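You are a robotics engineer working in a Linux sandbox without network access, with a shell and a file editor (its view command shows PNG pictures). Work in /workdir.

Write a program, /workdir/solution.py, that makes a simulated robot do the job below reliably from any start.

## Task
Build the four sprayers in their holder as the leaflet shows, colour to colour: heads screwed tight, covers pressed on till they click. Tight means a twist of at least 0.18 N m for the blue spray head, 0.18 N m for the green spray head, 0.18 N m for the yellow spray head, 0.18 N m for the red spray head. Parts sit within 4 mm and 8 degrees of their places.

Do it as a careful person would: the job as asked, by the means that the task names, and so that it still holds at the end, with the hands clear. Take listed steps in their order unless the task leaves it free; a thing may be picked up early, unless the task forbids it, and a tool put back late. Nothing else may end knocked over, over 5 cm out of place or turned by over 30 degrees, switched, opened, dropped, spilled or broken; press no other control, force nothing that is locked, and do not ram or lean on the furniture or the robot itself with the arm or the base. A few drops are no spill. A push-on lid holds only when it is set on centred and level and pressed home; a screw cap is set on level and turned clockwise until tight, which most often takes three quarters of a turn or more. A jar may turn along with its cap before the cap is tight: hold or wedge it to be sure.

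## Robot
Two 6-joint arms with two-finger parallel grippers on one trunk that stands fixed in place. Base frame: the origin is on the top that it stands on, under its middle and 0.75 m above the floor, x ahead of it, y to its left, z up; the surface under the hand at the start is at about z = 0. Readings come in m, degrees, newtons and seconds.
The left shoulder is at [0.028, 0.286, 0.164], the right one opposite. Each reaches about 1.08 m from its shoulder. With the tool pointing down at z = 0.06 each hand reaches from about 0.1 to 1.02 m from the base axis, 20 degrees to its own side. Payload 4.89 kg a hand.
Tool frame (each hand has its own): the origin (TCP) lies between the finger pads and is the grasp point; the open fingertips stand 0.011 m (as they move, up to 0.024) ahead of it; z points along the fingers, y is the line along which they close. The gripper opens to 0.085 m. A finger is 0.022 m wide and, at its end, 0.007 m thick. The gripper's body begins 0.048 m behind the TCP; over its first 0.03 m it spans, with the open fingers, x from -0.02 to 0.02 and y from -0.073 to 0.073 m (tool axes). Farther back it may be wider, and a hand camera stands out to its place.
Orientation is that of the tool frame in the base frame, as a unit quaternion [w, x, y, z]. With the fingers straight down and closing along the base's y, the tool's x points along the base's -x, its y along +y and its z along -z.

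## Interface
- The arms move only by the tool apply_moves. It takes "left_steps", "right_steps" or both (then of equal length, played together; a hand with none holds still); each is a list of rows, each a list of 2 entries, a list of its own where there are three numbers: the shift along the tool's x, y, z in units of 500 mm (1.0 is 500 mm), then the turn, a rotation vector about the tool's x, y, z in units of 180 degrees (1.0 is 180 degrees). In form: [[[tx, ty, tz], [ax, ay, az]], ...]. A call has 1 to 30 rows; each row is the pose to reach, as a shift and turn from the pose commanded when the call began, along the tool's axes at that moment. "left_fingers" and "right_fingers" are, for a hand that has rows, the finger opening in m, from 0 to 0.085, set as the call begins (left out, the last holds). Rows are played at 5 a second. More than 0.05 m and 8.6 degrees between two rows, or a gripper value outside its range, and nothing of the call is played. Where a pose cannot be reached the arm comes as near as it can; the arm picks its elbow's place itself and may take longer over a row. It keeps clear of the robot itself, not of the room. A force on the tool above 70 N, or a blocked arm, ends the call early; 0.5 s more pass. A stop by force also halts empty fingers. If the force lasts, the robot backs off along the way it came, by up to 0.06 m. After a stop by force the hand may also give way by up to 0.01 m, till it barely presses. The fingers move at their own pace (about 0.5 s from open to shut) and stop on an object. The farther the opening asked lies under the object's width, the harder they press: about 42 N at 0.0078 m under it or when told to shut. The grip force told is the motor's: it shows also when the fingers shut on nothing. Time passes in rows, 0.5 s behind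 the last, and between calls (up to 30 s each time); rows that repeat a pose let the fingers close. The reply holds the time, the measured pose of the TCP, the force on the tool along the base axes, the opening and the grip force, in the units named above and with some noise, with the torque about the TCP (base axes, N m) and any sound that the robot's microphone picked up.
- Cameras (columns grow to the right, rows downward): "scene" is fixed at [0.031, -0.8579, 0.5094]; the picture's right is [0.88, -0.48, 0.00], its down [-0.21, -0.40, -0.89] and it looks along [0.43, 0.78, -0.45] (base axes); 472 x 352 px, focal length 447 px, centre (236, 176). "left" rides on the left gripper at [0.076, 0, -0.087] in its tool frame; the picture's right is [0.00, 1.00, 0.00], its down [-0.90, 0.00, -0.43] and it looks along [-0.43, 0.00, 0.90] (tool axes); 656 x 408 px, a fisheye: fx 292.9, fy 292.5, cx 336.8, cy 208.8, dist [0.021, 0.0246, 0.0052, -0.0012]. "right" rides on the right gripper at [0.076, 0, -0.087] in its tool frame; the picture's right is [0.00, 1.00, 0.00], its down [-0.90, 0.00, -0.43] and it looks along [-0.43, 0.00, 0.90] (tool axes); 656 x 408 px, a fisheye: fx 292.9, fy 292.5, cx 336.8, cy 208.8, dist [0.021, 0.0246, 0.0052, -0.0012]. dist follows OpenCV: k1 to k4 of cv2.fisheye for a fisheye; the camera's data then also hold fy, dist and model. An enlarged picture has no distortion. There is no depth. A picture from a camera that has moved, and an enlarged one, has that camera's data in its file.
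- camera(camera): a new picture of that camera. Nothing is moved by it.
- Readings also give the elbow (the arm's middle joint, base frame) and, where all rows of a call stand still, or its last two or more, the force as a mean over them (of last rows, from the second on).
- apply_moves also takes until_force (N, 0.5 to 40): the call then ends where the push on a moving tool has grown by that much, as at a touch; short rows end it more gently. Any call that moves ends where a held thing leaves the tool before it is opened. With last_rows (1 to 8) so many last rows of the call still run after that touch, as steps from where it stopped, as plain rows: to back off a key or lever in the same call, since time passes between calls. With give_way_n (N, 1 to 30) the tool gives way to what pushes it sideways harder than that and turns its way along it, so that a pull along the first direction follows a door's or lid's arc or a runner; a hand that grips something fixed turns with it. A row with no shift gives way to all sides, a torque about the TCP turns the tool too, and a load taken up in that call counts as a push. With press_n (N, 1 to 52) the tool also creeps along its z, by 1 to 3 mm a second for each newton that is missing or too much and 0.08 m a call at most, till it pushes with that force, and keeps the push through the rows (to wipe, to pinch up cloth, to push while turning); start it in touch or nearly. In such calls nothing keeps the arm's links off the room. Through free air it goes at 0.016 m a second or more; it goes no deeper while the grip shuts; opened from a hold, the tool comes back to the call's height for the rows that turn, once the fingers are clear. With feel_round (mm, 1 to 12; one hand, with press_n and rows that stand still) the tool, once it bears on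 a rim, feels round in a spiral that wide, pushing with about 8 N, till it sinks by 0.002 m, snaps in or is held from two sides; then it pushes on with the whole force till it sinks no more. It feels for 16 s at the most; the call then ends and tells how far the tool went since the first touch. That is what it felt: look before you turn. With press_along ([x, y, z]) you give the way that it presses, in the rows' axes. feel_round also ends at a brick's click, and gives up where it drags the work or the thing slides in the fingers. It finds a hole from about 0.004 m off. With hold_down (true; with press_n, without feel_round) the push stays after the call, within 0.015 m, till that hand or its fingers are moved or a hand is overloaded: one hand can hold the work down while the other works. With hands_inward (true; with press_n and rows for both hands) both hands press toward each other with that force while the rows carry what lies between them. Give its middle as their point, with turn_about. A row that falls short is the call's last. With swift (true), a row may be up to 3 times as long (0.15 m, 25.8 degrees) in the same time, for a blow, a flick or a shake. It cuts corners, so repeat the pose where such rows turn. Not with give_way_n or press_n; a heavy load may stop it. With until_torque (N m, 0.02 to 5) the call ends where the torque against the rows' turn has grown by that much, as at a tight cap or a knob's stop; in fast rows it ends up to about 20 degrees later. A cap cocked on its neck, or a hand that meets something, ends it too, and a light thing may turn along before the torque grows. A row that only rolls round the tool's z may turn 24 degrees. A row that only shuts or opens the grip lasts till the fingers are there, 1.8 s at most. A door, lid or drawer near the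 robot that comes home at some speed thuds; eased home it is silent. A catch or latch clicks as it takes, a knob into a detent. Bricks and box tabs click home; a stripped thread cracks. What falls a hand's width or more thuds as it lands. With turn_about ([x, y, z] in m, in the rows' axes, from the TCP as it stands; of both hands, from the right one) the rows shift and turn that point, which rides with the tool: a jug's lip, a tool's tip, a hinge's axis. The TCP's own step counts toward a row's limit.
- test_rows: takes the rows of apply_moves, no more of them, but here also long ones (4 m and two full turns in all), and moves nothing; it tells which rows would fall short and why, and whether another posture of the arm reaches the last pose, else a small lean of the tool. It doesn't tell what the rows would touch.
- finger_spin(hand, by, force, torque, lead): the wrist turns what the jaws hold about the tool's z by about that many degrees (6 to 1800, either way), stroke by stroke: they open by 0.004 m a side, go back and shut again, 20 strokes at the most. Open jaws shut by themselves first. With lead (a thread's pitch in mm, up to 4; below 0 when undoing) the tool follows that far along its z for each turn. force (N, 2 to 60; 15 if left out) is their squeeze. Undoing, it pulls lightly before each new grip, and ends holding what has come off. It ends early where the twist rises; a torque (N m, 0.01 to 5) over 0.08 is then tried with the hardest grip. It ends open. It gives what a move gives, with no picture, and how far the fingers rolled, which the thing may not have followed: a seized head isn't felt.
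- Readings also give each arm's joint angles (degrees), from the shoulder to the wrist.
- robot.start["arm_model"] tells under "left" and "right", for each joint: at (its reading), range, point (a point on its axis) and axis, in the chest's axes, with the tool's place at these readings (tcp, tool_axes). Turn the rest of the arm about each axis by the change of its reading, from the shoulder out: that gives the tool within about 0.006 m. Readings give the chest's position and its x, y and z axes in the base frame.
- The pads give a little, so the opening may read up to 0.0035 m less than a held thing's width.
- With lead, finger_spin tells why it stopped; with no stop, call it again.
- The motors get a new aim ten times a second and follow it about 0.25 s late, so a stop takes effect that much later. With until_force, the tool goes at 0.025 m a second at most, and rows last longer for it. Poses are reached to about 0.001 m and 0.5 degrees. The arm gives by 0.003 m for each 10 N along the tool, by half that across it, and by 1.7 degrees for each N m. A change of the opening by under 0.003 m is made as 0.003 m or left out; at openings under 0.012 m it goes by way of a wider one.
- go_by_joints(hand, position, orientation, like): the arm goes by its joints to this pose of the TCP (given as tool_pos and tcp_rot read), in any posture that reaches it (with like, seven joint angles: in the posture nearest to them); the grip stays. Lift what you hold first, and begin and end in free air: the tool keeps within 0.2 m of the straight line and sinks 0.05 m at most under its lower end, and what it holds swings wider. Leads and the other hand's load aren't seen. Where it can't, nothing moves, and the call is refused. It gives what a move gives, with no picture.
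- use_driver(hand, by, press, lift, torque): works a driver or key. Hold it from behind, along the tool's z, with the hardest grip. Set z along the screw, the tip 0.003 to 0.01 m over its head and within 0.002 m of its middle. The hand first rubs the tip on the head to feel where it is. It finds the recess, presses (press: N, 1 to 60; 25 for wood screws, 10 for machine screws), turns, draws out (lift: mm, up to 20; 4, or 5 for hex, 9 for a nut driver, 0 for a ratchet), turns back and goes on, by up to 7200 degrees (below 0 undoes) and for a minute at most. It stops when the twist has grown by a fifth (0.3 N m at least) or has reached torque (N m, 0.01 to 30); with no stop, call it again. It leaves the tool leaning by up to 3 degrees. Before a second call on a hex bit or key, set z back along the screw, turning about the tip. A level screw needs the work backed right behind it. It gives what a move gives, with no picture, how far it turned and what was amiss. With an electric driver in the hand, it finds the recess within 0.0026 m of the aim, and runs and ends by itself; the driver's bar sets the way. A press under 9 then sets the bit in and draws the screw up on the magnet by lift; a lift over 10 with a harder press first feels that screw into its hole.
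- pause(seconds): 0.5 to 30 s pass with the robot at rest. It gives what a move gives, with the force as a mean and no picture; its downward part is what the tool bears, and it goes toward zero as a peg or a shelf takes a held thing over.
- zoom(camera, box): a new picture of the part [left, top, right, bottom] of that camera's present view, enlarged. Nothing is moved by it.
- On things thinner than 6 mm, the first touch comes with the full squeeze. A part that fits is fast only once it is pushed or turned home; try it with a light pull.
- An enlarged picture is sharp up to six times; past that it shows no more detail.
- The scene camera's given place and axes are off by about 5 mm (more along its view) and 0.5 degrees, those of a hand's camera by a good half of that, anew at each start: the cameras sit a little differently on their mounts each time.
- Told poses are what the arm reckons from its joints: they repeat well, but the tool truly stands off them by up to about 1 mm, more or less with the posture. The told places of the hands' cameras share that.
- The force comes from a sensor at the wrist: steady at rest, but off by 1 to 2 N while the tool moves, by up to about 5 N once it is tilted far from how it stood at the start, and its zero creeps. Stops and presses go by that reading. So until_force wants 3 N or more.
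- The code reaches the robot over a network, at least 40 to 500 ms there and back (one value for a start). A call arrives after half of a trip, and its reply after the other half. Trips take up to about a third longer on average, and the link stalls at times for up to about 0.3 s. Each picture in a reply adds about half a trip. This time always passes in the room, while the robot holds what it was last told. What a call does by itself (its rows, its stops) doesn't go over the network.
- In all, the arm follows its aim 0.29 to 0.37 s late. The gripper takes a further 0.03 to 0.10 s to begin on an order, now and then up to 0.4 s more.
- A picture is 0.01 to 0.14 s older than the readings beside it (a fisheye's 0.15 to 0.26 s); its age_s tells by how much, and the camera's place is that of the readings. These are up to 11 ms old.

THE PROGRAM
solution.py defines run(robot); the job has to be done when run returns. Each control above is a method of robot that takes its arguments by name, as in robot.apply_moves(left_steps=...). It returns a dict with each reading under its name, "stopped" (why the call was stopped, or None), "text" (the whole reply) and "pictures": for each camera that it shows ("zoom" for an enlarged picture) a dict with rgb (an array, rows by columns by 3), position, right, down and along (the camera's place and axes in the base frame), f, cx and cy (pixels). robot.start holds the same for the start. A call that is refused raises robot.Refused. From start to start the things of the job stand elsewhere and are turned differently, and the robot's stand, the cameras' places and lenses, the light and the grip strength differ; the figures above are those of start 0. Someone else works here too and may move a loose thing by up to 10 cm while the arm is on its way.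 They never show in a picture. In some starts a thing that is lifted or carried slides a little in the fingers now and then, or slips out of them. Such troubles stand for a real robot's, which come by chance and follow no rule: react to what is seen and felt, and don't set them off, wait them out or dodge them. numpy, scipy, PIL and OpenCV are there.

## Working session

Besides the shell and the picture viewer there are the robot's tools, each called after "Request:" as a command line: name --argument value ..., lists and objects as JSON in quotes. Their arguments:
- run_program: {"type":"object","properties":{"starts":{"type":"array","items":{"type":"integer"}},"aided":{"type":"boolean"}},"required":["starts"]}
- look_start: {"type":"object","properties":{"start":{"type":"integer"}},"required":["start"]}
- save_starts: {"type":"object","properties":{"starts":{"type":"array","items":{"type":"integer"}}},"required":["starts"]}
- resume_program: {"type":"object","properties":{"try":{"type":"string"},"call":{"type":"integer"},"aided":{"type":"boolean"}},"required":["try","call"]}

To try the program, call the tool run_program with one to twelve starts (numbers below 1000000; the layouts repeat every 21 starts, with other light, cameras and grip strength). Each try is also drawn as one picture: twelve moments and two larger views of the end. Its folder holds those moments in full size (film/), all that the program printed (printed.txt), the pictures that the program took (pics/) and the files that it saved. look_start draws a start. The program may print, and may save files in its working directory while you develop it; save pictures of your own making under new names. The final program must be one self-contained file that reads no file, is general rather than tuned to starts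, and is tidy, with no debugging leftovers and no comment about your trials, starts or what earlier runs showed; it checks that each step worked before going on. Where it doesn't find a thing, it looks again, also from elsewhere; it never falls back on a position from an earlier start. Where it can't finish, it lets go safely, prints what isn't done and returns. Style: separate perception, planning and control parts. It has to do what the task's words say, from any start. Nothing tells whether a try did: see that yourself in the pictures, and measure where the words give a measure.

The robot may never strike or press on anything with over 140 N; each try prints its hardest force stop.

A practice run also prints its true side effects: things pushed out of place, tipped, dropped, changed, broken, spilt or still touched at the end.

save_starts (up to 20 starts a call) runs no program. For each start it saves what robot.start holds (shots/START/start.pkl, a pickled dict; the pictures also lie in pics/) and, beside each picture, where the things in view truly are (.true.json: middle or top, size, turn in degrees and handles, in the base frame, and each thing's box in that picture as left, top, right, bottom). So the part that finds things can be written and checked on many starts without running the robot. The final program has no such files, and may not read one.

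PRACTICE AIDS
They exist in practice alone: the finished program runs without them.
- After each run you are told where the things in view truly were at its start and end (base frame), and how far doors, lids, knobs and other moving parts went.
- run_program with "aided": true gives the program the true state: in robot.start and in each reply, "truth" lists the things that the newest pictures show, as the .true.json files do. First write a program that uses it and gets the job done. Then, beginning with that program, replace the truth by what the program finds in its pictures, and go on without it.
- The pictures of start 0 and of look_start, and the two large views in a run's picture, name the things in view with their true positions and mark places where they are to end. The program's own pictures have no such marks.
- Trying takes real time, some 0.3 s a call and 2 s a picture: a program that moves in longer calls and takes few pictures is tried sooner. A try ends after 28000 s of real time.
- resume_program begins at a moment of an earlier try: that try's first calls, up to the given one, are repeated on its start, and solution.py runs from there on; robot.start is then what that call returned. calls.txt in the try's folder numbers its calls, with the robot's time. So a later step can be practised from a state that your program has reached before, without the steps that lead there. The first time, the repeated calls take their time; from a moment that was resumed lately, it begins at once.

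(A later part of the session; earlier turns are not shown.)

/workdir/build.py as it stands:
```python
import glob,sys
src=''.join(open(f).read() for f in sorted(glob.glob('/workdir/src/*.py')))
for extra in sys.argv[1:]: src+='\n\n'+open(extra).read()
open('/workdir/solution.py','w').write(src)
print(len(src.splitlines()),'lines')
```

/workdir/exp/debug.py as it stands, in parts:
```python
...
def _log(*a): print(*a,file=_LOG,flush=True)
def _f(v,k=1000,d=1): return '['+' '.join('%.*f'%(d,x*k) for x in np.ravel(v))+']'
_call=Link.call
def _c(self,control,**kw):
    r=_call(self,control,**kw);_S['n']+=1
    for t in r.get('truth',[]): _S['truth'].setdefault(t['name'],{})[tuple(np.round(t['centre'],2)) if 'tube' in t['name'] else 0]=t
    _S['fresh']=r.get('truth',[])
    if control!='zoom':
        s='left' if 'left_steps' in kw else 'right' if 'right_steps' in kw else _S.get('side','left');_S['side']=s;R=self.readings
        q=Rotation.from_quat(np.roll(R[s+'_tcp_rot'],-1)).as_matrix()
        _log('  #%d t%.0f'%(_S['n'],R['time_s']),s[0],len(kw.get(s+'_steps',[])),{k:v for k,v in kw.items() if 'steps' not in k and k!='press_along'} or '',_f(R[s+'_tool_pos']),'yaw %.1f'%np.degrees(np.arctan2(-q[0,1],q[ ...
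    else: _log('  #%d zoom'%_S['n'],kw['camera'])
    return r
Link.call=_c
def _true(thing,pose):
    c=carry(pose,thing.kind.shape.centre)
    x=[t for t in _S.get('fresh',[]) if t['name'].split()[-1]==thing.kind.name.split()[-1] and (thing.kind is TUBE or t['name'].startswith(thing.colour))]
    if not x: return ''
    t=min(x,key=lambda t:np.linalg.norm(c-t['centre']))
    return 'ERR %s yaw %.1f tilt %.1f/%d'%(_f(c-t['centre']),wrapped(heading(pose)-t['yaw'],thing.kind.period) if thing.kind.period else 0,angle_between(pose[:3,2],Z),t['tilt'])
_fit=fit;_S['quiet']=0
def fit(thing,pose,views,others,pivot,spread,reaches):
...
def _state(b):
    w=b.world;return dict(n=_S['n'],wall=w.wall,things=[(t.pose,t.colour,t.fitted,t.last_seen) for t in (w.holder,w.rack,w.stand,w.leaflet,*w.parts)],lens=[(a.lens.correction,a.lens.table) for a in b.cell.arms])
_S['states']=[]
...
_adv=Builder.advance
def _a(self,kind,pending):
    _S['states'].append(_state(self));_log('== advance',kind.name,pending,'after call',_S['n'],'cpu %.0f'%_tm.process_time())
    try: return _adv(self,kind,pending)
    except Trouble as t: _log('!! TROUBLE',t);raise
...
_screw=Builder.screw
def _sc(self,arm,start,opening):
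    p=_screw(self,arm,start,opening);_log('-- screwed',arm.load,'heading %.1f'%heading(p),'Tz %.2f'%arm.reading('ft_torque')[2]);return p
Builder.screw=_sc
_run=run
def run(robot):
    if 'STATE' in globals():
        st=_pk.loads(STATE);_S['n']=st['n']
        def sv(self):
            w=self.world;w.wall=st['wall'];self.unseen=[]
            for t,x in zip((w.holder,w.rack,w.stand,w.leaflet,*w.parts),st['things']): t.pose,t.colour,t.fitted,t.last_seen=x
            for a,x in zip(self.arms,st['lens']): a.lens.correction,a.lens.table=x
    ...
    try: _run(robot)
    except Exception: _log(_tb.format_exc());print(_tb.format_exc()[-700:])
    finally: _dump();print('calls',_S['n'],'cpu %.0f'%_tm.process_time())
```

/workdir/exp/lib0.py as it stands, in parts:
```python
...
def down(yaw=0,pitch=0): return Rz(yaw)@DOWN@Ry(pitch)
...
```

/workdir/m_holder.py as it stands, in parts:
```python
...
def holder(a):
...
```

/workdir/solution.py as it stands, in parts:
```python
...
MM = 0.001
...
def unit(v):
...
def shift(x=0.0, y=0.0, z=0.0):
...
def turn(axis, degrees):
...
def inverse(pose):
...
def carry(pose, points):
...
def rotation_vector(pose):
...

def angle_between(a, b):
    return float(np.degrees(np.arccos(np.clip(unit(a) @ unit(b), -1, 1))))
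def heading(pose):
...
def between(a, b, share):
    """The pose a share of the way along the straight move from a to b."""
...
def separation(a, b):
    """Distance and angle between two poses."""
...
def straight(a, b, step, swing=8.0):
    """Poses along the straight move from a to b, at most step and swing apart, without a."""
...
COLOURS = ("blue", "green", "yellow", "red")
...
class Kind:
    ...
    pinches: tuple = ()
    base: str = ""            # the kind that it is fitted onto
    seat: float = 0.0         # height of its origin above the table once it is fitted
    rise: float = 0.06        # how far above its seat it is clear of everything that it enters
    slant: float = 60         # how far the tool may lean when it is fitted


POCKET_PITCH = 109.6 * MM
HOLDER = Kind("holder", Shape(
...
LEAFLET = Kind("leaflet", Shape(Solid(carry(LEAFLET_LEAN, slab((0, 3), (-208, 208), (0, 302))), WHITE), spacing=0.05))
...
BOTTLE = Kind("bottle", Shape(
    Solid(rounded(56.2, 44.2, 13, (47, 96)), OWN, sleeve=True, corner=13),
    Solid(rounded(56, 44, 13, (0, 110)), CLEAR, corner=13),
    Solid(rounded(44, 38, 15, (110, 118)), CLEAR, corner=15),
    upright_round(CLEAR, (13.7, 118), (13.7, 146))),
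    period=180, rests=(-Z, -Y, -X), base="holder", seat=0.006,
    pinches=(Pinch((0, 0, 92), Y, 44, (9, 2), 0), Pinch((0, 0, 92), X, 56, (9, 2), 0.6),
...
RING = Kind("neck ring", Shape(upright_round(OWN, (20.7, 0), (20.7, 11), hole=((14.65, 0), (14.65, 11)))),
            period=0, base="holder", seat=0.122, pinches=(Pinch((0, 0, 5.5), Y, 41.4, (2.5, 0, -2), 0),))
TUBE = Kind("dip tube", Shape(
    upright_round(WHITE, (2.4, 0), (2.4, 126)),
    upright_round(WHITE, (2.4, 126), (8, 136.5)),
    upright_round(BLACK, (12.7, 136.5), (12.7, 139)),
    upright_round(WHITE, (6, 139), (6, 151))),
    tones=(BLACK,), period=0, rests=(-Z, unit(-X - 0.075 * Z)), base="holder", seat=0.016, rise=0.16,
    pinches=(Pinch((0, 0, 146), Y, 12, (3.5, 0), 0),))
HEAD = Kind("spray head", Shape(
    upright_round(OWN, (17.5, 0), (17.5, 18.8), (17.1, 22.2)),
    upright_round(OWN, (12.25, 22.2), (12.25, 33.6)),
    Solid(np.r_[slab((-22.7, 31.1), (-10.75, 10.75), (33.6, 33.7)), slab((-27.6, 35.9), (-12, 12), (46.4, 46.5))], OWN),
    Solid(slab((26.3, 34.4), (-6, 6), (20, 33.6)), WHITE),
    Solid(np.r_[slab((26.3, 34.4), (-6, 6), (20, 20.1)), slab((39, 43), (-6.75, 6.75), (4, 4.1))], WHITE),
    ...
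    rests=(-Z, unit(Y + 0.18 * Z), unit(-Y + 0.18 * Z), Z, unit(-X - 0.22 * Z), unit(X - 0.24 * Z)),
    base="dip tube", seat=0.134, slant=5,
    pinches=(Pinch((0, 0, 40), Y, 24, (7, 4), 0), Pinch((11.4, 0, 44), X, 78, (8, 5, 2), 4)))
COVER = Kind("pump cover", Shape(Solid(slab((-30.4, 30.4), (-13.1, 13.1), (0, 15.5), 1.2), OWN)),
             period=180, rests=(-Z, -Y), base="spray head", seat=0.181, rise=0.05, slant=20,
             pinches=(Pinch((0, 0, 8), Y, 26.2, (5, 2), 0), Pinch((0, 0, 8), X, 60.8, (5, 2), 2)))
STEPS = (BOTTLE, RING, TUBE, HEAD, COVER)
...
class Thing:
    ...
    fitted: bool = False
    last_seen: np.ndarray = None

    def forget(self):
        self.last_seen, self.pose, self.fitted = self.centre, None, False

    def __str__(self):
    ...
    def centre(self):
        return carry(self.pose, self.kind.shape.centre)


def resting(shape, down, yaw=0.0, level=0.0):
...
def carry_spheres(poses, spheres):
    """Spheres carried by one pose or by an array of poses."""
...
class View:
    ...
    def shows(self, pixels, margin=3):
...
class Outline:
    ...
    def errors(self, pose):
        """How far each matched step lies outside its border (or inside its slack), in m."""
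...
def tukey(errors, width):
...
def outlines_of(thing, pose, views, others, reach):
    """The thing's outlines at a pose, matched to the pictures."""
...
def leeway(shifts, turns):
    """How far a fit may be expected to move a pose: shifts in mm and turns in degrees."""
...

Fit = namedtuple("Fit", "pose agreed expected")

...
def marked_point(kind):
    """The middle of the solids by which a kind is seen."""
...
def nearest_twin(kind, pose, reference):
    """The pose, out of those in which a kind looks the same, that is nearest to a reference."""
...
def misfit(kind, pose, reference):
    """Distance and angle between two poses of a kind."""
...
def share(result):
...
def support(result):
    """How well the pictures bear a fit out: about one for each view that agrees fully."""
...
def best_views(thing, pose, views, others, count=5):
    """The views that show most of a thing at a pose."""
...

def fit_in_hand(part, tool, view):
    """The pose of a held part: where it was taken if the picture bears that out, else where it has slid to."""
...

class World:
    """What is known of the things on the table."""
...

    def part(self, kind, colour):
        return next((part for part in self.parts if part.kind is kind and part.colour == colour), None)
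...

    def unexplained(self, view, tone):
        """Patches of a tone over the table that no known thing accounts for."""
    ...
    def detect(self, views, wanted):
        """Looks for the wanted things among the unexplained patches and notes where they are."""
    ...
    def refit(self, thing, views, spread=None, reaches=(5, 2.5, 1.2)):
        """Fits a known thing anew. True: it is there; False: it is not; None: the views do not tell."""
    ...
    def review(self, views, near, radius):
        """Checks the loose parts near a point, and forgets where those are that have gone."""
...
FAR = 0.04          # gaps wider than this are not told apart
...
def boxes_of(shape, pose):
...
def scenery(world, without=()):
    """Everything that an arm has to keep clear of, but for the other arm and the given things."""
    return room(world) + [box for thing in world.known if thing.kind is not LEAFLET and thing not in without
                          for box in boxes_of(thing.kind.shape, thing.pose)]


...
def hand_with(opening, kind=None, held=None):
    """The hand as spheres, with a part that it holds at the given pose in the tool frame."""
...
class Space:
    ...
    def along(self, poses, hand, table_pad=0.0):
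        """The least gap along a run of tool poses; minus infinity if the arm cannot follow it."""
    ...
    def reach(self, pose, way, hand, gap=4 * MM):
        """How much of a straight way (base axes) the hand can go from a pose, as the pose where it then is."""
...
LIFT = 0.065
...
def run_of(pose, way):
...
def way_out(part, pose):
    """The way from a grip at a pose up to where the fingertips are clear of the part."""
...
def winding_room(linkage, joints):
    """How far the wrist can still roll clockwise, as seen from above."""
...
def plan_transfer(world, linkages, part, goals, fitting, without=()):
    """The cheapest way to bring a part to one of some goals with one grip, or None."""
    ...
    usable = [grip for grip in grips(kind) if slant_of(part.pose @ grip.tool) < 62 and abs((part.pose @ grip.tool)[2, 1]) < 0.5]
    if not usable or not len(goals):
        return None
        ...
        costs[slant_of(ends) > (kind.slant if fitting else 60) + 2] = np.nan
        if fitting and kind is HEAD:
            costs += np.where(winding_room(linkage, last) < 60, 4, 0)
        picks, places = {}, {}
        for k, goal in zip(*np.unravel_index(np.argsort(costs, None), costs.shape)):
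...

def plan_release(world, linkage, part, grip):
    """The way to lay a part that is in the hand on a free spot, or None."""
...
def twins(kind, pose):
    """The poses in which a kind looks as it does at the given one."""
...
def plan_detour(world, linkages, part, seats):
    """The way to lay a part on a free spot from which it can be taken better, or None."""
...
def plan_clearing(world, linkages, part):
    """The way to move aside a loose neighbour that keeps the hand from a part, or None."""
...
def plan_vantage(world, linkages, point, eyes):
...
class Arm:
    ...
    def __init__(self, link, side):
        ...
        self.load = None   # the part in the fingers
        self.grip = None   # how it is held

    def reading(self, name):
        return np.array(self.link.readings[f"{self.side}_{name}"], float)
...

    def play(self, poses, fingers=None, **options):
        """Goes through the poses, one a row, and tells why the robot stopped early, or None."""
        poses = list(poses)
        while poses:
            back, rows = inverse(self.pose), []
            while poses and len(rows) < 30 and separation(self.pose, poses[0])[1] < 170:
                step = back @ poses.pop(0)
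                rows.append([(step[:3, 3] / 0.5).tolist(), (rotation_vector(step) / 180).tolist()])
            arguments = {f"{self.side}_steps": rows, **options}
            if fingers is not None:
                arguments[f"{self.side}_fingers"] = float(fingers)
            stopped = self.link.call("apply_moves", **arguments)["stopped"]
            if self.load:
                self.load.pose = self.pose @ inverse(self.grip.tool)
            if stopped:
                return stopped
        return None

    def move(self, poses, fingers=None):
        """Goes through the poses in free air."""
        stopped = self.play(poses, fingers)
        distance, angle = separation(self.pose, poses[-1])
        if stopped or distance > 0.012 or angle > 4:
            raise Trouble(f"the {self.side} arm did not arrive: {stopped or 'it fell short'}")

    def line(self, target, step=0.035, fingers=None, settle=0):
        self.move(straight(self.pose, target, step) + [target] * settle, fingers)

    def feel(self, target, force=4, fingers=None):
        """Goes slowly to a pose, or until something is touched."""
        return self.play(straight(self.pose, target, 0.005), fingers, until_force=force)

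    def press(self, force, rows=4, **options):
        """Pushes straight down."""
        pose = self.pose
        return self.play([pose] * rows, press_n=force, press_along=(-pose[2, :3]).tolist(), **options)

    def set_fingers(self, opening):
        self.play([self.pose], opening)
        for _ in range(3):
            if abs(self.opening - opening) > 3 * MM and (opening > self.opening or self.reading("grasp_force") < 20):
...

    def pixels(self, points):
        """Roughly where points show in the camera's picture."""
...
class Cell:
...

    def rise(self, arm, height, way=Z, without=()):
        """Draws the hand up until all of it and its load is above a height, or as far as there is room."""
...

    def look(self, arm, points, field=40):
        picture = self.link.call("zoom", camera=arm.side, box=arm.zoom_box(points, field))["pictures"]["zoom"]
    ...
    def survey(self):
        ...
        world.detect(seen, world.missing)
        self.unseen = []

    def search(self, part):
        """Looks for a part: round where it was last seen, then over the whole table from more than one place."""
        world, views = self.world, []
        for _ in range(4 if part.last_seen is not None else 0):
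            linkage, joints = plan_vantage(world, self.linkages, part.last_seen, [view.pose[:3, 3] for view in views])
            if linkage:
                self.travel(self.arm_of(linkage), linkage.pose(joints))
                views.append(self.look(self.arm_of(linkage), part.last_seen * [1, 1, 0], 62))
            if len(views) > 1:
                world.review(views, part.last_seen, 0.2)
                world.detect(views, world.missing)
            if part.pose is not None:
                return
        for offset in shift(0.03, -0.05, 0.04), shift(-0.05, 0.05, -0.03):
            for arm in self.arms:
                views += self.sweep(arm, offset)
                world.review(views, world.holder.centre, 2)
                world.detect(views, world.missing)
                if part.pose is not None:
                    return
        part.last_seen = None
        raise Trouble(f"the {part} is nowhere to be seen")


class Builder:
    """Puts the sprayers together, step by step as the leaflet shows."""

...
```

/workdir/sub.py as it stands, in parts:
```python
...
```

View /workdir/tmp/a.png

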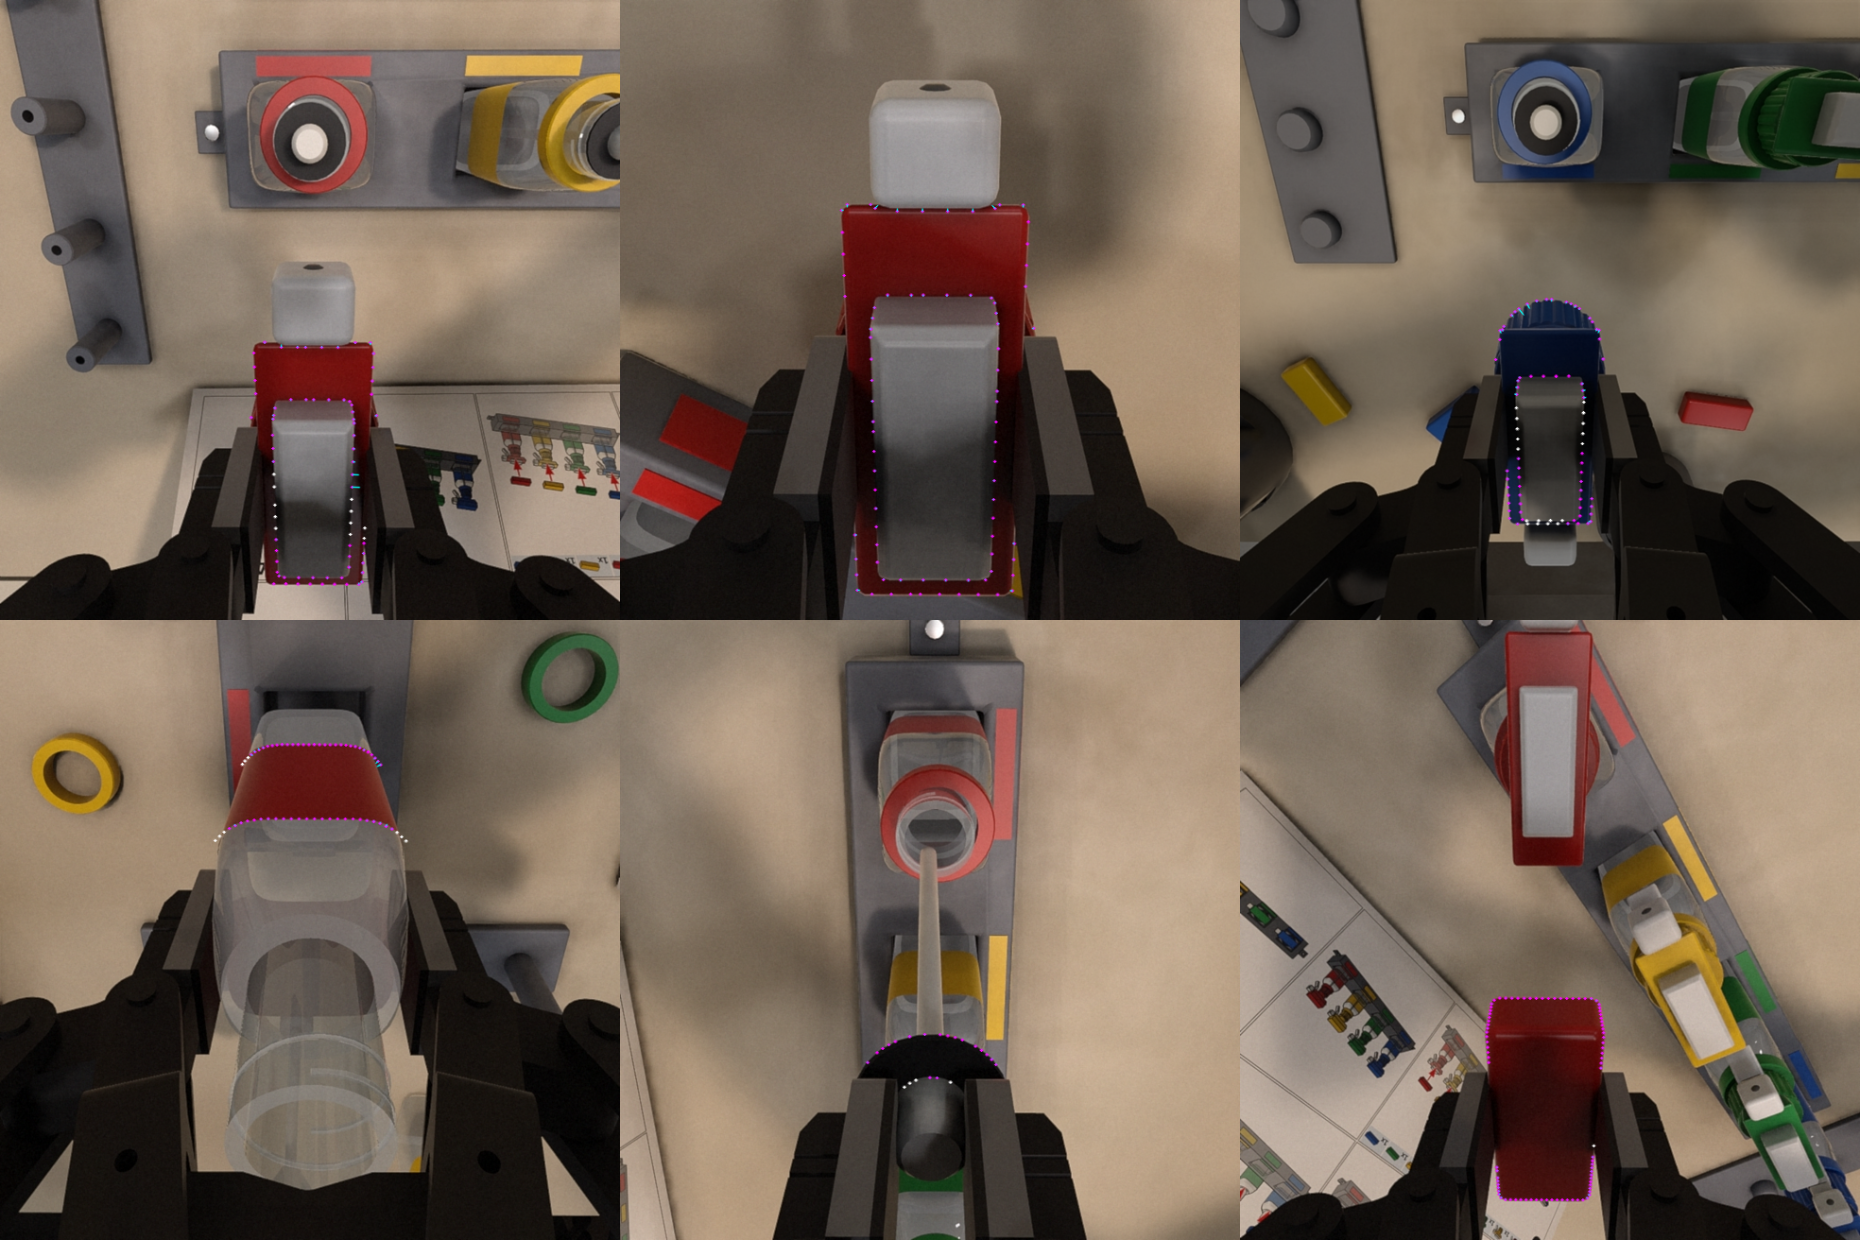

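```bash
cd /workdir && cp -r src tmp/src_021 && cat > t.py <<'E'
from sub import *
# ---- models
sub('c_','''    base: str = ""            # the kind that it is fitted onto
    seat: float = 0.0         # height of its origin above the table once it is fitted
    rise: float = 0.06        # how far above its seat it is clear of everything that it enters
''','''    seat: float = 0.0         # height of its origin above the table once it is fitted
    bears: float = 0.0        # how far above its seat it comes to rest before it is turned or pressed
    entry: float = 0.0        # how far above its seat it catches if it is off centre
    play: float = 0.0         # it goes on from at least one point of a grid this fine
    rise: float = 0.06        # how far above its seat it is clear of everything that it enters
''')
sub('c_','base="holder", seat=0.006,','seat=0.006, entry=0.033, play=2.5 * MM,')
sub('c_','''period=0, base="holder", seat=0.122, pinches=''','''period=0, seat=0.122, entry=0.03, play=1.2 * MM,
            pinches=''')
sub('c_','base="holder", seat=0.016, rise=0.16,','seat=0.016, entry=0.136, play=7 * MM, rise=0.16,')
sub('c_','base="dip tube", seat=0.134, slant=5,','seat=0.134, bears=5.5 * MM, entry=0.0195, play=1.2 * MM, slant=5,')
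sub('c_','base="spray head", seat=0.181, rise=0.05, slant=20,','seat=0.181, bears=1.3 * MM, entry=0.01, play=2 * MM, rise=0.05, slant=20,')
sub('c_','''    last_seen: np.ndarray = None

    def forget(self):
        self.last_seen, self.pose, self.fitted = self.centre, None, False
''','''    last_pose: np.ndarray = None

    def forget(self):
        self.last_pose, self.pose, self.fitted = self.pose, None, False
''')
sub('c_','''        return carry(self.pose, self.kind.shape.centre)

''','''        return carry(self.last_pose if self.pose is None else self.pose, self.kind.shape.centre)

''')
# ---- perception
block('f_','def fit_in_hand','class World','''def closeness(thing, pose, view):
    """How exactly a thing's outline at a pose lies on the borders in a view, from 0 to 1."""
    outlines = outlines_of(thing, pose, [view], (), 1.5 * MM)
    return np.concatenate([[0], *(o.found * tukey(o.errors(pose), 0.7 * MM + 1 / o.scale) for o in outlines)]).mean()


def fit_in_hand(part, tool, view):
    """The pose of a held part: where it was taken if the picture bears that out, else where it has slid to."""
    pivot = tool @ shift(z=0.018)
    kept = fit(part, part.pose, [view], (), pivot, leeway((1.5, 0.7, 0.3), (0.01, 0.3, 0.5)), (4, 2, 1.2, 0.8))
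    if part.kind is TUBE or kept.expected.sum() < 20:
        return kept.pose
    slid = fit(part, part.pose, [view], (), pivot, leeway((2, 0.7, 4), (0.01, 5, 0.5)), (9, 6, 3, 1.5, 0.8))
    best = slid if closeness(part, slid.pose, view) > closeness(part, kept.pose, view) + 0.05 else kept
    return best.pose if share(best) > 0.35 else None


''')
block('f_','    def part(self, kind, colour)','    def unexplained','''    def fitted(self, kind, colour):
        """The part of a kind that is on the sprayer of a colour, or None."""
        return next((part for part in self.parts if part.kind is kind and part.colour == colour and part.fitted), None)

    def seat(self, kind, colour):
        """The pose in which a part of a kind ends on the sprayer of a colour."""
        if kind is COVER:
            return self.fitted(HEAD, colour).pose @ shift(4.05 * MM, 0, COVER.seat - HEAD.seat)
        return self.holder.pose @ shift((COLOURS.index(colour) - 1.5) * POCKET_PITCH, 0, kind.seat)

    def find_on_seat(self, part, views):
        """Looks whether a part that went missing over its seat is in it or is caught on it."""
        kind = part.kind
        for colour in COLOURS if kind is TUBE else [part.colour]:
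            if self.fitted(kind, colour) or (kind is COVER and not self.fitted(HEAD, colour)):
                continue
            seat = self.seat(kind, colour)
            if np.linalg.norm((seat - part.last_pose)[:2, 3]) > 0.03:
                continue
            finds = []
            for height in kind.bears, kind.entry:
                pose = shift(*seat[:3, 3] + height * Z) @ turn(Z, heading(part.last_pose))
                pivot, showing = shift(*carry(pose, marked_point(kind))), best_views(part, pose, views, self.known)
                finds.append(fit(part, pose, showing, self.known, pivot, leeway((3, 3, 2), (3, 3, 5)), (6, 3, 1.5)))
            best = max(finds, key=support)
            if support(best) > 0.5 and share(best) > 0.6:
                home = not kind.bears and misfit(kind, best.pose, seat)[0] < 4 * MM
                part.pose, part.fitted, part.colour = nearest_twin(kind, seat, best.pose) if home else best.pose, home, colour

''')
# ---- planning
sub('g1','''    return room(world) + [box for thing in world.known if thing.kind is not LEAFLET and thing not in without
                          for box in boxes_of(thing.kind.shape, thing.pose)]
''','''    unsure = [block((-0.03, 0.03), (-0.03, 0.03), (0, 2 * part.kind.shape.radius), frame=shift(*part.centre[:2]))
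              for part in world.missing if part.last_pose is not None]
    return room(world) + unsure + [box for thing in world.known if thing.kind is not LEAFLET and thing not in without
                                   for box in boxes_of(thing.kind.shape, thing.pose)]
''')
sub('g2','''    if not usable or not len(goals):''','''    if fitting and kind is HEAD:
        usable = [grip for grip in usable if grip.width < 0.03]   # wider fingers would sweep its neighbours as it turns
    if not usable or not len(goals):''')
sub('g2','def plan_release','''def probes(kind, tool, rings):
    """Offsets from a seat at which to try a part, likeliest first: it is less sure along the fingers' flats than across."""
    grid = [(i + j / 2, j * np.sqrt(0.75)) for i, j in itertools.product(range(-2 * rings, 2 * rings + 1), repeat=2)]
    grid = sorted(grid, key=lambda point: np.hypot(point[0], 1.4 * point[1]))[:3 * rings * (rings + 1) + 1]
    across = unit(tool[:3, 1] * [1, 1, 0])
    return kind.play * np.array(grid) @ [np.cross(across, Z), across]


def way_in(kind, seat, offset):
    """A part's poses on its way down to a seat and a little beyond, close together where it may touch."""
    heights = [kind.entry + 0.01]
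    while heights[-1] > -8 * MM:
        near = min(abs(heights[-1] - level) for level in (kind.entry, kind.bears)) < 6 * MM
        heights.append(heights[-1] - (1.5 if near else 4.5) * MM)
    # A tube that hangs askew is guided by the neck once its tip is in, so the hand comes back to the middle.
    shares = np.minimum(np.divide(heights, kind.entry - 0.02), 1) if kind is TUBE else np.ones(len(heights))
    return [shift(*offset * share + height * Z) @ seat for height, share in zip(heights, shares)]


def plan_release''')
# ---- arm
sub('h_','''        self.grip = None   # how it is held
''','''        self.grip = None   # how it is held
        self.aim = self.pose   # the pose last commanded; the measured one scatters round it
''')
block('h_','    def play(self','    def pixels','''    def play(self, poses, fingers=None, **options):
        """Goes through the poses, one a row, and tells why the robot stopped early, or None."""
        poses = list(poses)
        while poses:
            steps = []
            while poses and len(steps) < 30 and separation(self.aim, poses[0])[1] < 170:
                steps.append(inverse(self.aim) @ poses.pop(0))
            arguments = {f"{self.side}_steps": [[(s[:3, 3] / 0.5).tolist(), (rotation_vector(s) / 180).tolist()] for s in steps]}
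            if fingers is not None:
                arguments[f"{self.side}_fingers"] = float(fingers)
            stopped = self.link.call("apply_moves", **arguments, **options)["stopped"]
            self.aim = self.pose if stopped else between(self.aim, self.aim @ steps[-1], 1)
            self._follow_load()
            if stopped:
                return stopped
        return None

    def _follow_load(self):
        part = self.load
        if part is None:
            return
        part.pose = self.aim @ inverse(self.grip.tool)
        if not self.pinches(self.grip.width):
            self.grip = self.grip._replace(width=self.opening)
            if self.opening < 4 * MM:
                self.load = None
                part.forget()
            raise Trouble(f"the {part} has slipped")

    def move(self, poses, fingers=None):
        """Goes through the poses in free air."""
        stopped = self.play(poses, fingers)
        distance, angle = separation(self.pose, poses[-1])
        self.aim = between(self.aim, self.pose, 0.3 if distance < 3 * MM and angle < 1.5 else 1)
        if stopped or distance > 0.012 or angle > 4:
            raise Trouble(f"the {self.side} arm did not arrive: {stopped or 'it fell short'}")

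    def line(self, target):
        self.move(straight(self.aim, target, 0.035))

    def hop(self, target):
        """Goes to a pose nearby: first up, then across, then down."""
        height = max(self.aim[2, 3], target[2, 3])
        corners = [self.aim, *(shift(z=height - pose[2, 3]) @ pose for pose in (self.aim, target)), target]
        self.move([pose for a, b in zip(corners, corners[1:]) for pose in straight(a, b, 0.035)])

    def feel(self, poses, force=4):
        """Goes slowly down through the poses. True if something was touched on the way."""
        touched = bool(self.play(poses, until_force=force))
        if touched:
            nearest = min(poses, key=lambda pose: separation(pose, self.pose)[0])
            self.aim = shift(z=self.pose[2, 3] - nearest[2, 3]) @ nearest
            self._follow_load()
        return touched

    def feel_to(self, target, force=4, step=4.5 * MM):
        return self.feel(straight(self.aim, target, step), force)

    def set_fingers(self, opening):
        self.play([self.aim], opening)
        for _ in range(3):
            if abs(self.opening - opening) > 3 * MM and (opening > self.opening or self.reading("grasp_force") < 20):
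                self.play([self.aim] * 2, opening)

''')
sub('h_','''            self.aim = self.pose if stopped else between(self.aim, self.aim @ steps[-1], 1)
''','''            self.aim = self.pose if stopped else end
''')
sub('h_','''                steps.append(inverse(self.aim) @ poses.pop(0))
''','''                end = squared(poses.pop(0))
                steps.append(inverse(self.aim) @ end)
''')
sub('a_','def angle_between','''def squared(pose):
    """A pose without the rounding errors that have gathered in its axes."""
    return shift(*pose[:3, 3]) @ turn(rotation_vector(pose), 1)


def angle_between''')
# ---- cell
block('i_','    def rise(','    def look(','''    def rise(self, arm, height, without=()):
        """Draws the hand straight up until all of it and its load is above a height, or as far as there is room."""
        spheres = carry_spheres(arm.aim, arm.hand)
        needed = height - (spheres[:, 2] - spheres[:, 3]).min()
        if needed > 2 * MM:
            arm.line(self.space(arm, without).reach(arm.aim, needed * Z, hand_with(arm.opening)))

''')
sub('i_','''        self.unseen = []

''','''        self.unseen = []
        self.search_table(world.missing)

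''')
block('i_','    def search(',None,'''    def search(self, part):
        """Looks for a part that has gone missing: round where it last was, then over the whole table."""
        world, point, views = self.world, part.centre * [1, 1, 0], []
        for _ in range(4):
            linkage, joints = plan_vantage(world, self.linkages, point, [view.pose[:3, 3] for view in views])
            if linkage:
                self.travel(self.arm_of(linkage), linkage.pose(joints))
                views.append(self.look(self.arm_of(linkage), point + 0.04 * Z, 62))
            if len(views) > 1:
                world.find_on_seat(part, views)
                world.review(views, point, 0.2)
                world.detect(views, world.missing)
            if part.pose is not None:
                return
        self.search_table([part], views)
        part.last_pose = None

    def search_table(self, things, views=()):
        """Looks over the whole table, from more than one place, until some things are found."""
        world, views = self.world, list(views)
        for offset, arm in itertools.product((shift(0.03, -0.05, 0.04), shift(-0.05, 0.05, -0.03)), self.arms):
            if any(thing.pose is None for thing in things):
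                views += self.sweep(arm, offset)
                world.review(views, world.holder.centre, 2)
                world.detect(views, world.missing)
''')
open('/workdir/src/j_job.py','w').write('''

class Screwing:
    """Screws the head in an arm's hand tight, from where it rests on the thread."""

    WINDING = 635           # about how far a head turns until it is tight
    BRISK = 560             # the part of that which needs no care
    LEAD = 6 * MM / 630     # how far it sinks for each degree
    PRELOAD = 1.7 * MM      # the hand aims this far below where it is, so that it presses lightly
    TIGHT = 0.42            # N m; well over what is asked, since the reading scatters

    def __init__(self, arm, opening):
        self.arm, self.opening = arm, opening
        self.axis = shift(*arm.load.pose[:2, 3])
        self.top, self.idle, self.turned = arm.pose[2, 3], arm.reading("ft_torque")[2], 0.0

    @property
    def progress(self):
        """How far the head has gone along its thread; turning counts only while it sinks."""
        return min(self.turned, (self.top - self.arm.pose[2, 3] + 1.2 * MM) / self.LEAD)

    def round_axis(self, angle, pose):
        return self.axis @ turn(Z, angle) @ inverse(self.axis) @ pose

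    def level_with_tool(self, depth=0.0):
        return shift(z=self.arm.pose[2, 3] - depth - self.arm.aim[2, 3]) @ self.arm.aim

    def wind(self, angle, step, **options):
        """Turns clockwise. True if the twist ended that early."""
        before = self.level_with_tool(self.PRELOAD)
        angles = np.linspace(0, angle, int(np.ceil(angle / step - 1e-6)) + 1)[1:]
        stopped = self.arm.play([shift(z=-self.LEAD * a) @ self.round_axis(-a, before) for a in angles], **options)
        self.turned -= heading(self.arm.aim @ inverse(before))
        return bool(stopped)

    def regrip(self):
        """Lets go, winds the wrist back by half a turn above the head, and takes the head again."""
        arm, head, low = self.arm, self.arm.load, self.level_with_tool()
        high, target = shift(z=0.036) @ low, self.round_axis(180, low)
        arm.load = None
        arm.play([low])
        arm.set_fingers(self.opening)
        arm.move([high, *(self.round_axis(angle, high) for angle in np.linspace(0, 180, 24))])
        arm.feel_to(target)
        if separation(arm.pose, target)[0] > 3 * MM:
            raise Trouble(f"the fingers met something on their way to the {head}")
        arm.set_fingers(0)
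        arm.load, arm.grip = head, arm.grip._replace(tool=inverse(head.pose) @ arm.aim)

    def run(self):
        wary = 0
        for _ in range(90):
            room, twist = winding_room(self.arm.linkage, self.arm.joints), self.arm.reading("ft_torque")[2] - self.idle
            left = self.BRISK - self.progress
            if twist > self.TIGHT and left < 100:
                return
            if self.turned > 2 * self.WINDING:
                break
            if twist > self.TIGHT or room < (5 if wary else 25):
                self.regrip()
            elif wary or twist > 0.13:
                self.wind(0.8, 0.8)
                wary = max(wary - 1, 0)
            elif left > 10:
                wary = 4 * self.wind(min(room, left, 165), 8, until_torque=0.3)
            else:
                wary = 4 * self.wind(24, 0.8, until_torque=0.1)
        raise Trouble(f"the {self.arm.load} does not get tight")


class Builder:
    """Puts the sprayers together, step by step as the leaflet shows."""

    CLEAR_HEIGHT = 0.175   # above this, nothing that lies or stands about is in the way
    PATIENCE = 55          # how many times in all a part is taken or tried

    def __init__(self, cell):
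        self.cell, self.world = cell, cell.world
        self.colours = list(COLOURS[::-1])   # the sprayers that can still be finished

    def build(self):
        self.cell.survey()
        for _ in range(self.PATIENCE):
            kind = next((kind for kind in STEPS if self.pending(kind)), None)
            if kind is None:
                return
            try:
                self.advance(kind)
            except Trouble as trouble:
                print(f"Setback: {trouble}.")
                self.recover()

    def pending(self, kind):
        return [colour for colour in self.colours if not self.world.fitted(kind, colour)]

    def give_up(self, colours, reason):
        print(f"Leaving the {' and the '.join(colours)} sprayer: {reason}.")
        self.colours = [colour for colour in self.colours if colour not in colours]

    def seats(self, kind, colour):
        seat = self.world.seat(kind, colour)
        return twins(kind, seat @ turn(Z, Screwing.WINDING) if kind is HEAD else seat)

    def advance(self, kind):
        """Fits one more part of a kind, or else does something that makes that possible."""
        cell, world, linkages = self.cell, self.world, self.cell.linkages
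        for part in world.missing:
            if part.last_pose is not None:
                return cell.search(part)
        parts = [(part, colour) for colour in self.pending(kind) for part in world.parts
                 if part.kind is kind and not part.fitted and (kind is TUBE or part.colour == colour)]
        wanted = [(part, colour) for part, colour in parts if part.pose is not None]
        for part, colour in wanted:
            if transfer := plan_transfer(world, linkages, part, self.seats(kind, colour), True):
                return self.mount(self.pick(transfer), transfer, colour)
        for part, colour in wanted:
            if transfer := plan_detour(world, linkages, part, self.seats(kind, colour)) or plan_clearing(world, linkages, part):
                return self.set_down(self.pick(transfer), transfer)
        if wanted:
            return self.give_up(self.pending(kind), f"no hand can get at its {kind.name}")
        cell.search_table([part for part, _ in parts])
        if all(part.pose is None for part, _ in parts):
            self.give_up(self.pending(kind), f"its {kind.name} is nowhere to be seen")

    def pick(self, transfer):
        """Takes a part as planned, looking again on the way. Returns the arm that holds it."""
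        cell, part, grip = self.cell, transfer.part, transfer.grip
        arm = cell.arm_of(transfer.linkage)
        if arm.load:
            raise Trouble(f"the {arm.side} hand is not free")
        pose, end = part.pose @ grip.tool, transfer.goal @ grip.tool
        above = shift(*way_out(part, pose)) @ pose
        afar = cell.space(arm, (part,), alone=True).reach(above, pose[:3, 3] - 0.16 * pose[:3, 2] - above[:3, 3],
                                                          hand_with(transfer.opening), 0.012)
        if afar[2, 3] > above[2, 3] + 0.04 and above[2, 3] < self.CLEAR_HEIGHT:
            cell.travel(arm, afar, transfer.opening, then=[pose, shift(z=0.08) @ end, end])
            self.check_on(arm, part, 58)
            pose = part.pose @ grip.tool
            arm.line(shift(*way_out(part, pose)) @ pose)
        else:
            cell.travel(arm, above, transfer.opening, then=[pose, shift(z=0.08) @ end, end])
        self.check_on(arm, part, 50)
        pose, way = part.pose @ grip.tool, way_out(part, part.pose @ grip.tool)
        if cell.space(arm, (part,)).along(run_of(pose, way), hand_with(transfer.opening), -FAR) < -0.5 * MM:
            raise Trouble(f"the way to the {part} is no longer free")
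        arm.line(shift(*way) @ pose)
        arm.feel_to(pose, 5)
        if separation(arm.pose, pose)[0] > 2.5 * MM:
            part.forget()
            raise Trouble(f"the fingers met something on their way to the {part}")
        arm.set_fingers(0)
        if not arm.pinches(grip.width):
            part.forget()
            arm.set_fingers(transfer.opening)
            raise Trouble(f"the fingers did not close on the {part} as they should")
        arm.load, arm.grip = part, grip
        cell.rise(arm, self.CLEAR_HEIGHT)
        return arm

    def check_on(self, arm, part, field):
        """Makes sure that a part and its neighbours still are where they were seen."""
        self.world.review([self.cell.look(arm, part.centre, field)], part.centre, 0.13)
        if part.pose is None:
            raise Trouble(f"the {part} is no longer where it was")

    def look_at_load(self, arm):
        """Corrects how the part in the hand is held. False if it does not show as it should."""
        part, tool = arm.load, arm.pose
        part.pose = tool @ inverse(arm.grip.tool)
        pose = fit_in_hand(part, tool, self.cell.look(arm, part.corners, 34))
        if pose is not None:
            part.pose, arm.grip = pose, arm.grip._replace(tool=inverse(pose) @ tool)
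        return pose is not None

    def let_go(self, arm, pose, opening):
        """Leaves the part in the hand at a pose, and draws the hand up."""
        part, arm.load = arm.load, None
        part.pose = pose
        arm.set_fingers(opening)
        self.cell.rise(arm, max(self.CLEAR_HEIGHT, part.corners[:, 2].max() + 0.035), without=(part,))

    def set_down(self, arm, transfer):
        """Lays the part in the hand on a free spot."""
        part = arm.load
        self.cell.travel(arm, shift(z=LIFT) @ transfer.goal @ arm.grip.tool)
        sure = self.look_at_load(arm)
        pose = transfer.goal @ arm.grip.tool
        if sure:
            arm.hop(shift(z=0.025) @ pose)
            arm.feel_to(shift(z=6 * MM) @ pose, 3)
        if not sure or arm.pose[2, 3] - pose[2, 3] < 8 * MM:
            arm.feel_to(shift(z=-6 * MM) @ pose, 3, 2 * MM)
        sure &= abs(arm.pose[2, 3] - pose[2, 3]) < 5 * MM
        self.let_go(arm, transfer.goal, transfer.release)
        if not sure:
            part.forget()

    def aim(self, arm, goal, colour):
        """Looks at the part in the hand and at what it goes onto. Returns its seat as those pictures have it."""
        cell, part, kind = self.cell, arm.load, arm.load.kind
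        above = shift(z=kind.rise) @ goal @ arm.grip.tool
        aside = shift(*-0.07 * unit(above[:3, 0] * [1, 1, 0]) + 0.02 * Z) @ above
        way = np.array([above, between(above, aside, 0.5), aside])
        if kind in (BOTTLE, TUBE) or cell.space(arm, alone=True).along(way, arm.hand) < 5 * MM:
            aside = above
        cell.travel(arm, aside, then=[goal @ arm.grip.tool])
        if not self.look_at_load(arm):
            raise Trouble(f"the {part} is not held as it was taken")
        if kind not in (HEAD, COVER):
            return goal
        base = self.world.fitted(TUBE if kind is HEAD else HEAD, colour)
        view = cell.look(arm, carry(base.pose, marked_point(base.kind)), 30)
        if self.world.refit(base, [view], ON_SEAT, (4, 2, 1)) is False and kind is HEAD:
            base.forget()
            raise Trouble(f"the {base} is not in its place")
        if kind is COVER:
            return nearest_twin(COVER, self.world.seat(COVER, colour), goal)
        return shift(*base.pose[:2, 3] - goal[:2, 3]) @ goal

    def lower(self, arm, seat, rings):
        """Lowers the part in the hand onto its seat, trying round it where it catches. True if it got there."""
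        part, kind = arm.load, arm.load.kind
        slack = 7 * MM if kind is COVER else kind.bears + min((kind.entry - kind.bears) / 2, 0.012)
        for offset in probes(kind, arm.aim, rings):
            poses = [pose @ arm.grip.tool for pose in way_in(kind, seat, offset)]
            arm.hop(poses[0])
            if not arm.feel(poses[1:]):
                break
            if part.pose[2, 3] - seat[2, 3] < slack and (kind is not COVER or self.click(arm)):
                return True
        arm.line(shift(z=seat[2, 3] + kind.rise - part.pose[2, 3]) @ arm.aim)
        return False

    def click(self, arm):
        """Presses the cover in the hand down. True if it clicks."""
        for force in 26, 34:
            arm.feel_to(shift(z=-0.025) @ arm.aim, force, MM)
            if "snap" in self.cell.link.sounds or "click" in self.cell.link.sounds:
                return True
        return False

    def mount(self, arm, transfer, colour):
        """Fits the part in the hand onto the sprayer of a colour, and checks that it is there."""
        part, kind = arm.load, arm.load.kind
        self.cell.link.sounds = ""
        for rings in 1, 2, 3:
            seat = self.aim(arm, transfer.goal, colour)
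            if self.lower(arm, seat, rings):
                break
        else:
            raise Trouble(f"the {part} does not go onto its seat")
        part.fitted, part.colour = True, colour
        if kind is HEAD:
            seat = self.screw(arm, seat, transfer.release)
        self.let_go(arm, seat, transfer.release)
        seen = self.world.refit(part, [self.cell.look(arm, part.corners)], ON_SEAT, (4, 2, 1))
        if not kind.bears:
            distance, part.pose = misfit(kind, part.pose, seat)[0], seat
            if seen is False or distance > 4 * MM:
                part.forget()
                raise Trouble(f"the {part} does not sit as it should")

    def screw(self, arm, start, opening):
        """Screws the head in the hand tight and returns its pose. One that is on its thread is never lifted again."""
        head, screwing = arm.load, Screwing(arm, opening)
        try:
            screwing.run()
        except Trouble as trouble:
            self.give_up([head.colour], trouble)
            arm.load, head.fitted = head, False
        return start @ turn(Z, -screwing.turned)

    def recover(self):
        """Brings both hands, empty, up into free air."""
        for arm in self.cell.arms:
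            for _ in range(3):
                try:
                    self.cell.rise(arm, self.CLEAR_HEIGHT + 0.03)
                    if arm.load and (transfer := plan_release(self.world, arm.linkage, arm.load, arm.grip)):
                        self.set_down(arm, transfer)
                    break
                except Trouble as trouble:
                    print(f"While clearing the {arm.side} hand: {trouble}.")


def run(robot):
    builder = Builder(Cell(robot))
    try:
        builder.build()
    except Trouble as trouble:
        print(f"Stopped: {trouble}.")
    builder.recover()
    undone = [f"{colour} {kind.name}" for kind in STEPS for colour in COLOURS if not builder.world.fitted(kind, colour)]
    print("Not fitted: " + ", ".join(undone) + "." if undone else "All four sprayers are built.")
''')
sub('e_','Fit = namedtuple','''ON_SEAT = leeway((2, 2, 0.01), (0.01, 0.01, 3))   # of a part that is fitted

Fit = namedtuple''')
E
python t.py && python - <<'E'
s=open('/workdir/exp/debug.py').read()
a=s.index("_call=Link.call");b=s.index("def _true")
s=s[:a]+'''_call=Link.call
class _Cut(BaseException): pass
def _c(self,control,**kw):
    if _S['n']>globals().get('MAXCALLS',1100) or _tm.process_time()>globals().get('MAXCPU',600): raise _Cut()
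    r=_call(self,control,**kw);_S['n']+=1;_S['fresh']=r.get('truth',[])
    if control!='zoom':
        s='left' if 'left_steps' in kw else 'right' if 'right_steps' in kw else _S.get('side','left');_S['side']=s;R=self.readings
        q=Rotation.from_quat(np.roll(R[s+'_tcp_rot'],-1)).as_matrix()
        _log('  #%d t%.0f'%(_S['n'],R['time_s']),s[0],len(kw.get(s+'_steps',[])),' '.join('%s=%.3g'%(k.split('_')[-1],v) for k,v in kw.items() if 'steps' not in k),_f(R[s+'_tool_pos']),'yaw %.1f'%np.degrees(np.arctan2(-q[0,1],q[1,1])),'F',_f(R[s+'_force'],1),'Tz %.2f'%R[s+'_ft_torque'][2],'w %.1f %.0f'%(R[s+'_gripper_width']*1000,R[s+'_grasp_force']),'q %.0f'%R[s+'_joint angles'][6],(r['stopped'] or '').split(';')[0].replace('stopped in ','').replace('the force on the tool changed by as much as was asked','touch')[:120],r.get('heard',''),' '.join('NOTE '+l[:200] for l in r['text'].split('\\n') if not l.startswith(('left','right','chest','time_s','stopped','heard','truth','head pan'))))
    else: _log('  #%d zoom'%_S['n'],kw['camera'])
    return r
Link.call=_c
_mv=Arm.move
def _m(self,poses,fingers=None):
    _mv(self,poses,fingers);d,a=separation(self.pose,poses[-1])
    if d>0.0018 or a>1: _log('     off by',_f(self.pose[:3,3]-poses[-1][:3,3]),'%.1f deg'%a)
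Arm.move=_m
'''+s[b:]
s=s.replace("t.fitted,t.last_seen)","t.fitted,t.last_pose)").replace("t.fitted,t.last_seen=x","t.fitted,t.last_pose=x")
s=s.replace("def _a(self,kind,pending):","def _a(self,kind):").replace("kind.name,pending,'after","kind.name,self.pending(kind),'after").replace("_adv(self,kind,pending)","_adv(self,kind)")
s=s.replace("""p=_screw(self,arm,start,opening);_log('-- screwed',arm.load,'heading %.1f'%heading(p),'Tz %.2f'%arm.reading('ft_torque')[2]);return p""","""p=_screw(self,arm,start,opening);_log('-- screwed',arm.load,'heading %.1f'%heading(p),'Tz %.2f'%arm.reading('ft_torque')[2]);return p""")
s=s.replace("_run=run\n",'''_low=Builder.lower
def _lo(self,arm,seat,rings):
    n=_S['n'];part=arm.load;ok=_low(self,arm,seat,rings)
    _log('-- lowered',part,ok,'calls',_S['n']-n,'at',_f(part.pose[:3,3]-seat[:3,3]),'seat',_f(seat[:3,3]-self.world.seat(part.kind,min(COLOURS,key=lambda c:np.linalg.norm((self.world.seat(RING,c)-seat)[:2,3])))[:3,3]));return ok
Builder.lower=_lo
_fih=fit_in_hand
def fit_in_hand(part,tool,view):
    p0=part.pose;p=_fih(part,tool,view);pv=tool@shift(z=0.018)
    if p is not None: d=inverse(pv)@p@inverse(p0)@pv;_log('     inhand',part,_f(d[:3,3]),_f(rotation_vector(d),1),'close %.2f'%closeness(part,p,view))
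    return p
_gu=Builder.give_up
def _g(self,colours,reason): _log('!! GIVE UP',colours,reason);_gu(self,colours,reason)
Builder.give_up=_g
_run=run
''')
s=s.replace("    except Exception: _log","    except _Cut: _log('!! CUT');print('CUT')\n    except Exception: _log")
s=s.replace("        def sv(self):","        robot.start['pictures']['scene']={'position':st['scene']}\n        def sv(self):")
s=s.replace("return dict(n=_S['n'],","return dict(n=_S['n'],scene=w.fixtures[-1].pose[:3,3],")
open('/workdir/exp/debug.py','w').write(s)
E
python build.py exp/debug.py && python -c "
import solution" && rm -f log.txt; python -m pyflakes solution.py 2>&1 | head; grep -n "last_seen\|\.part(" src/*.py
```

```text
2223 lines
python3.13: No module named pyflakes
```

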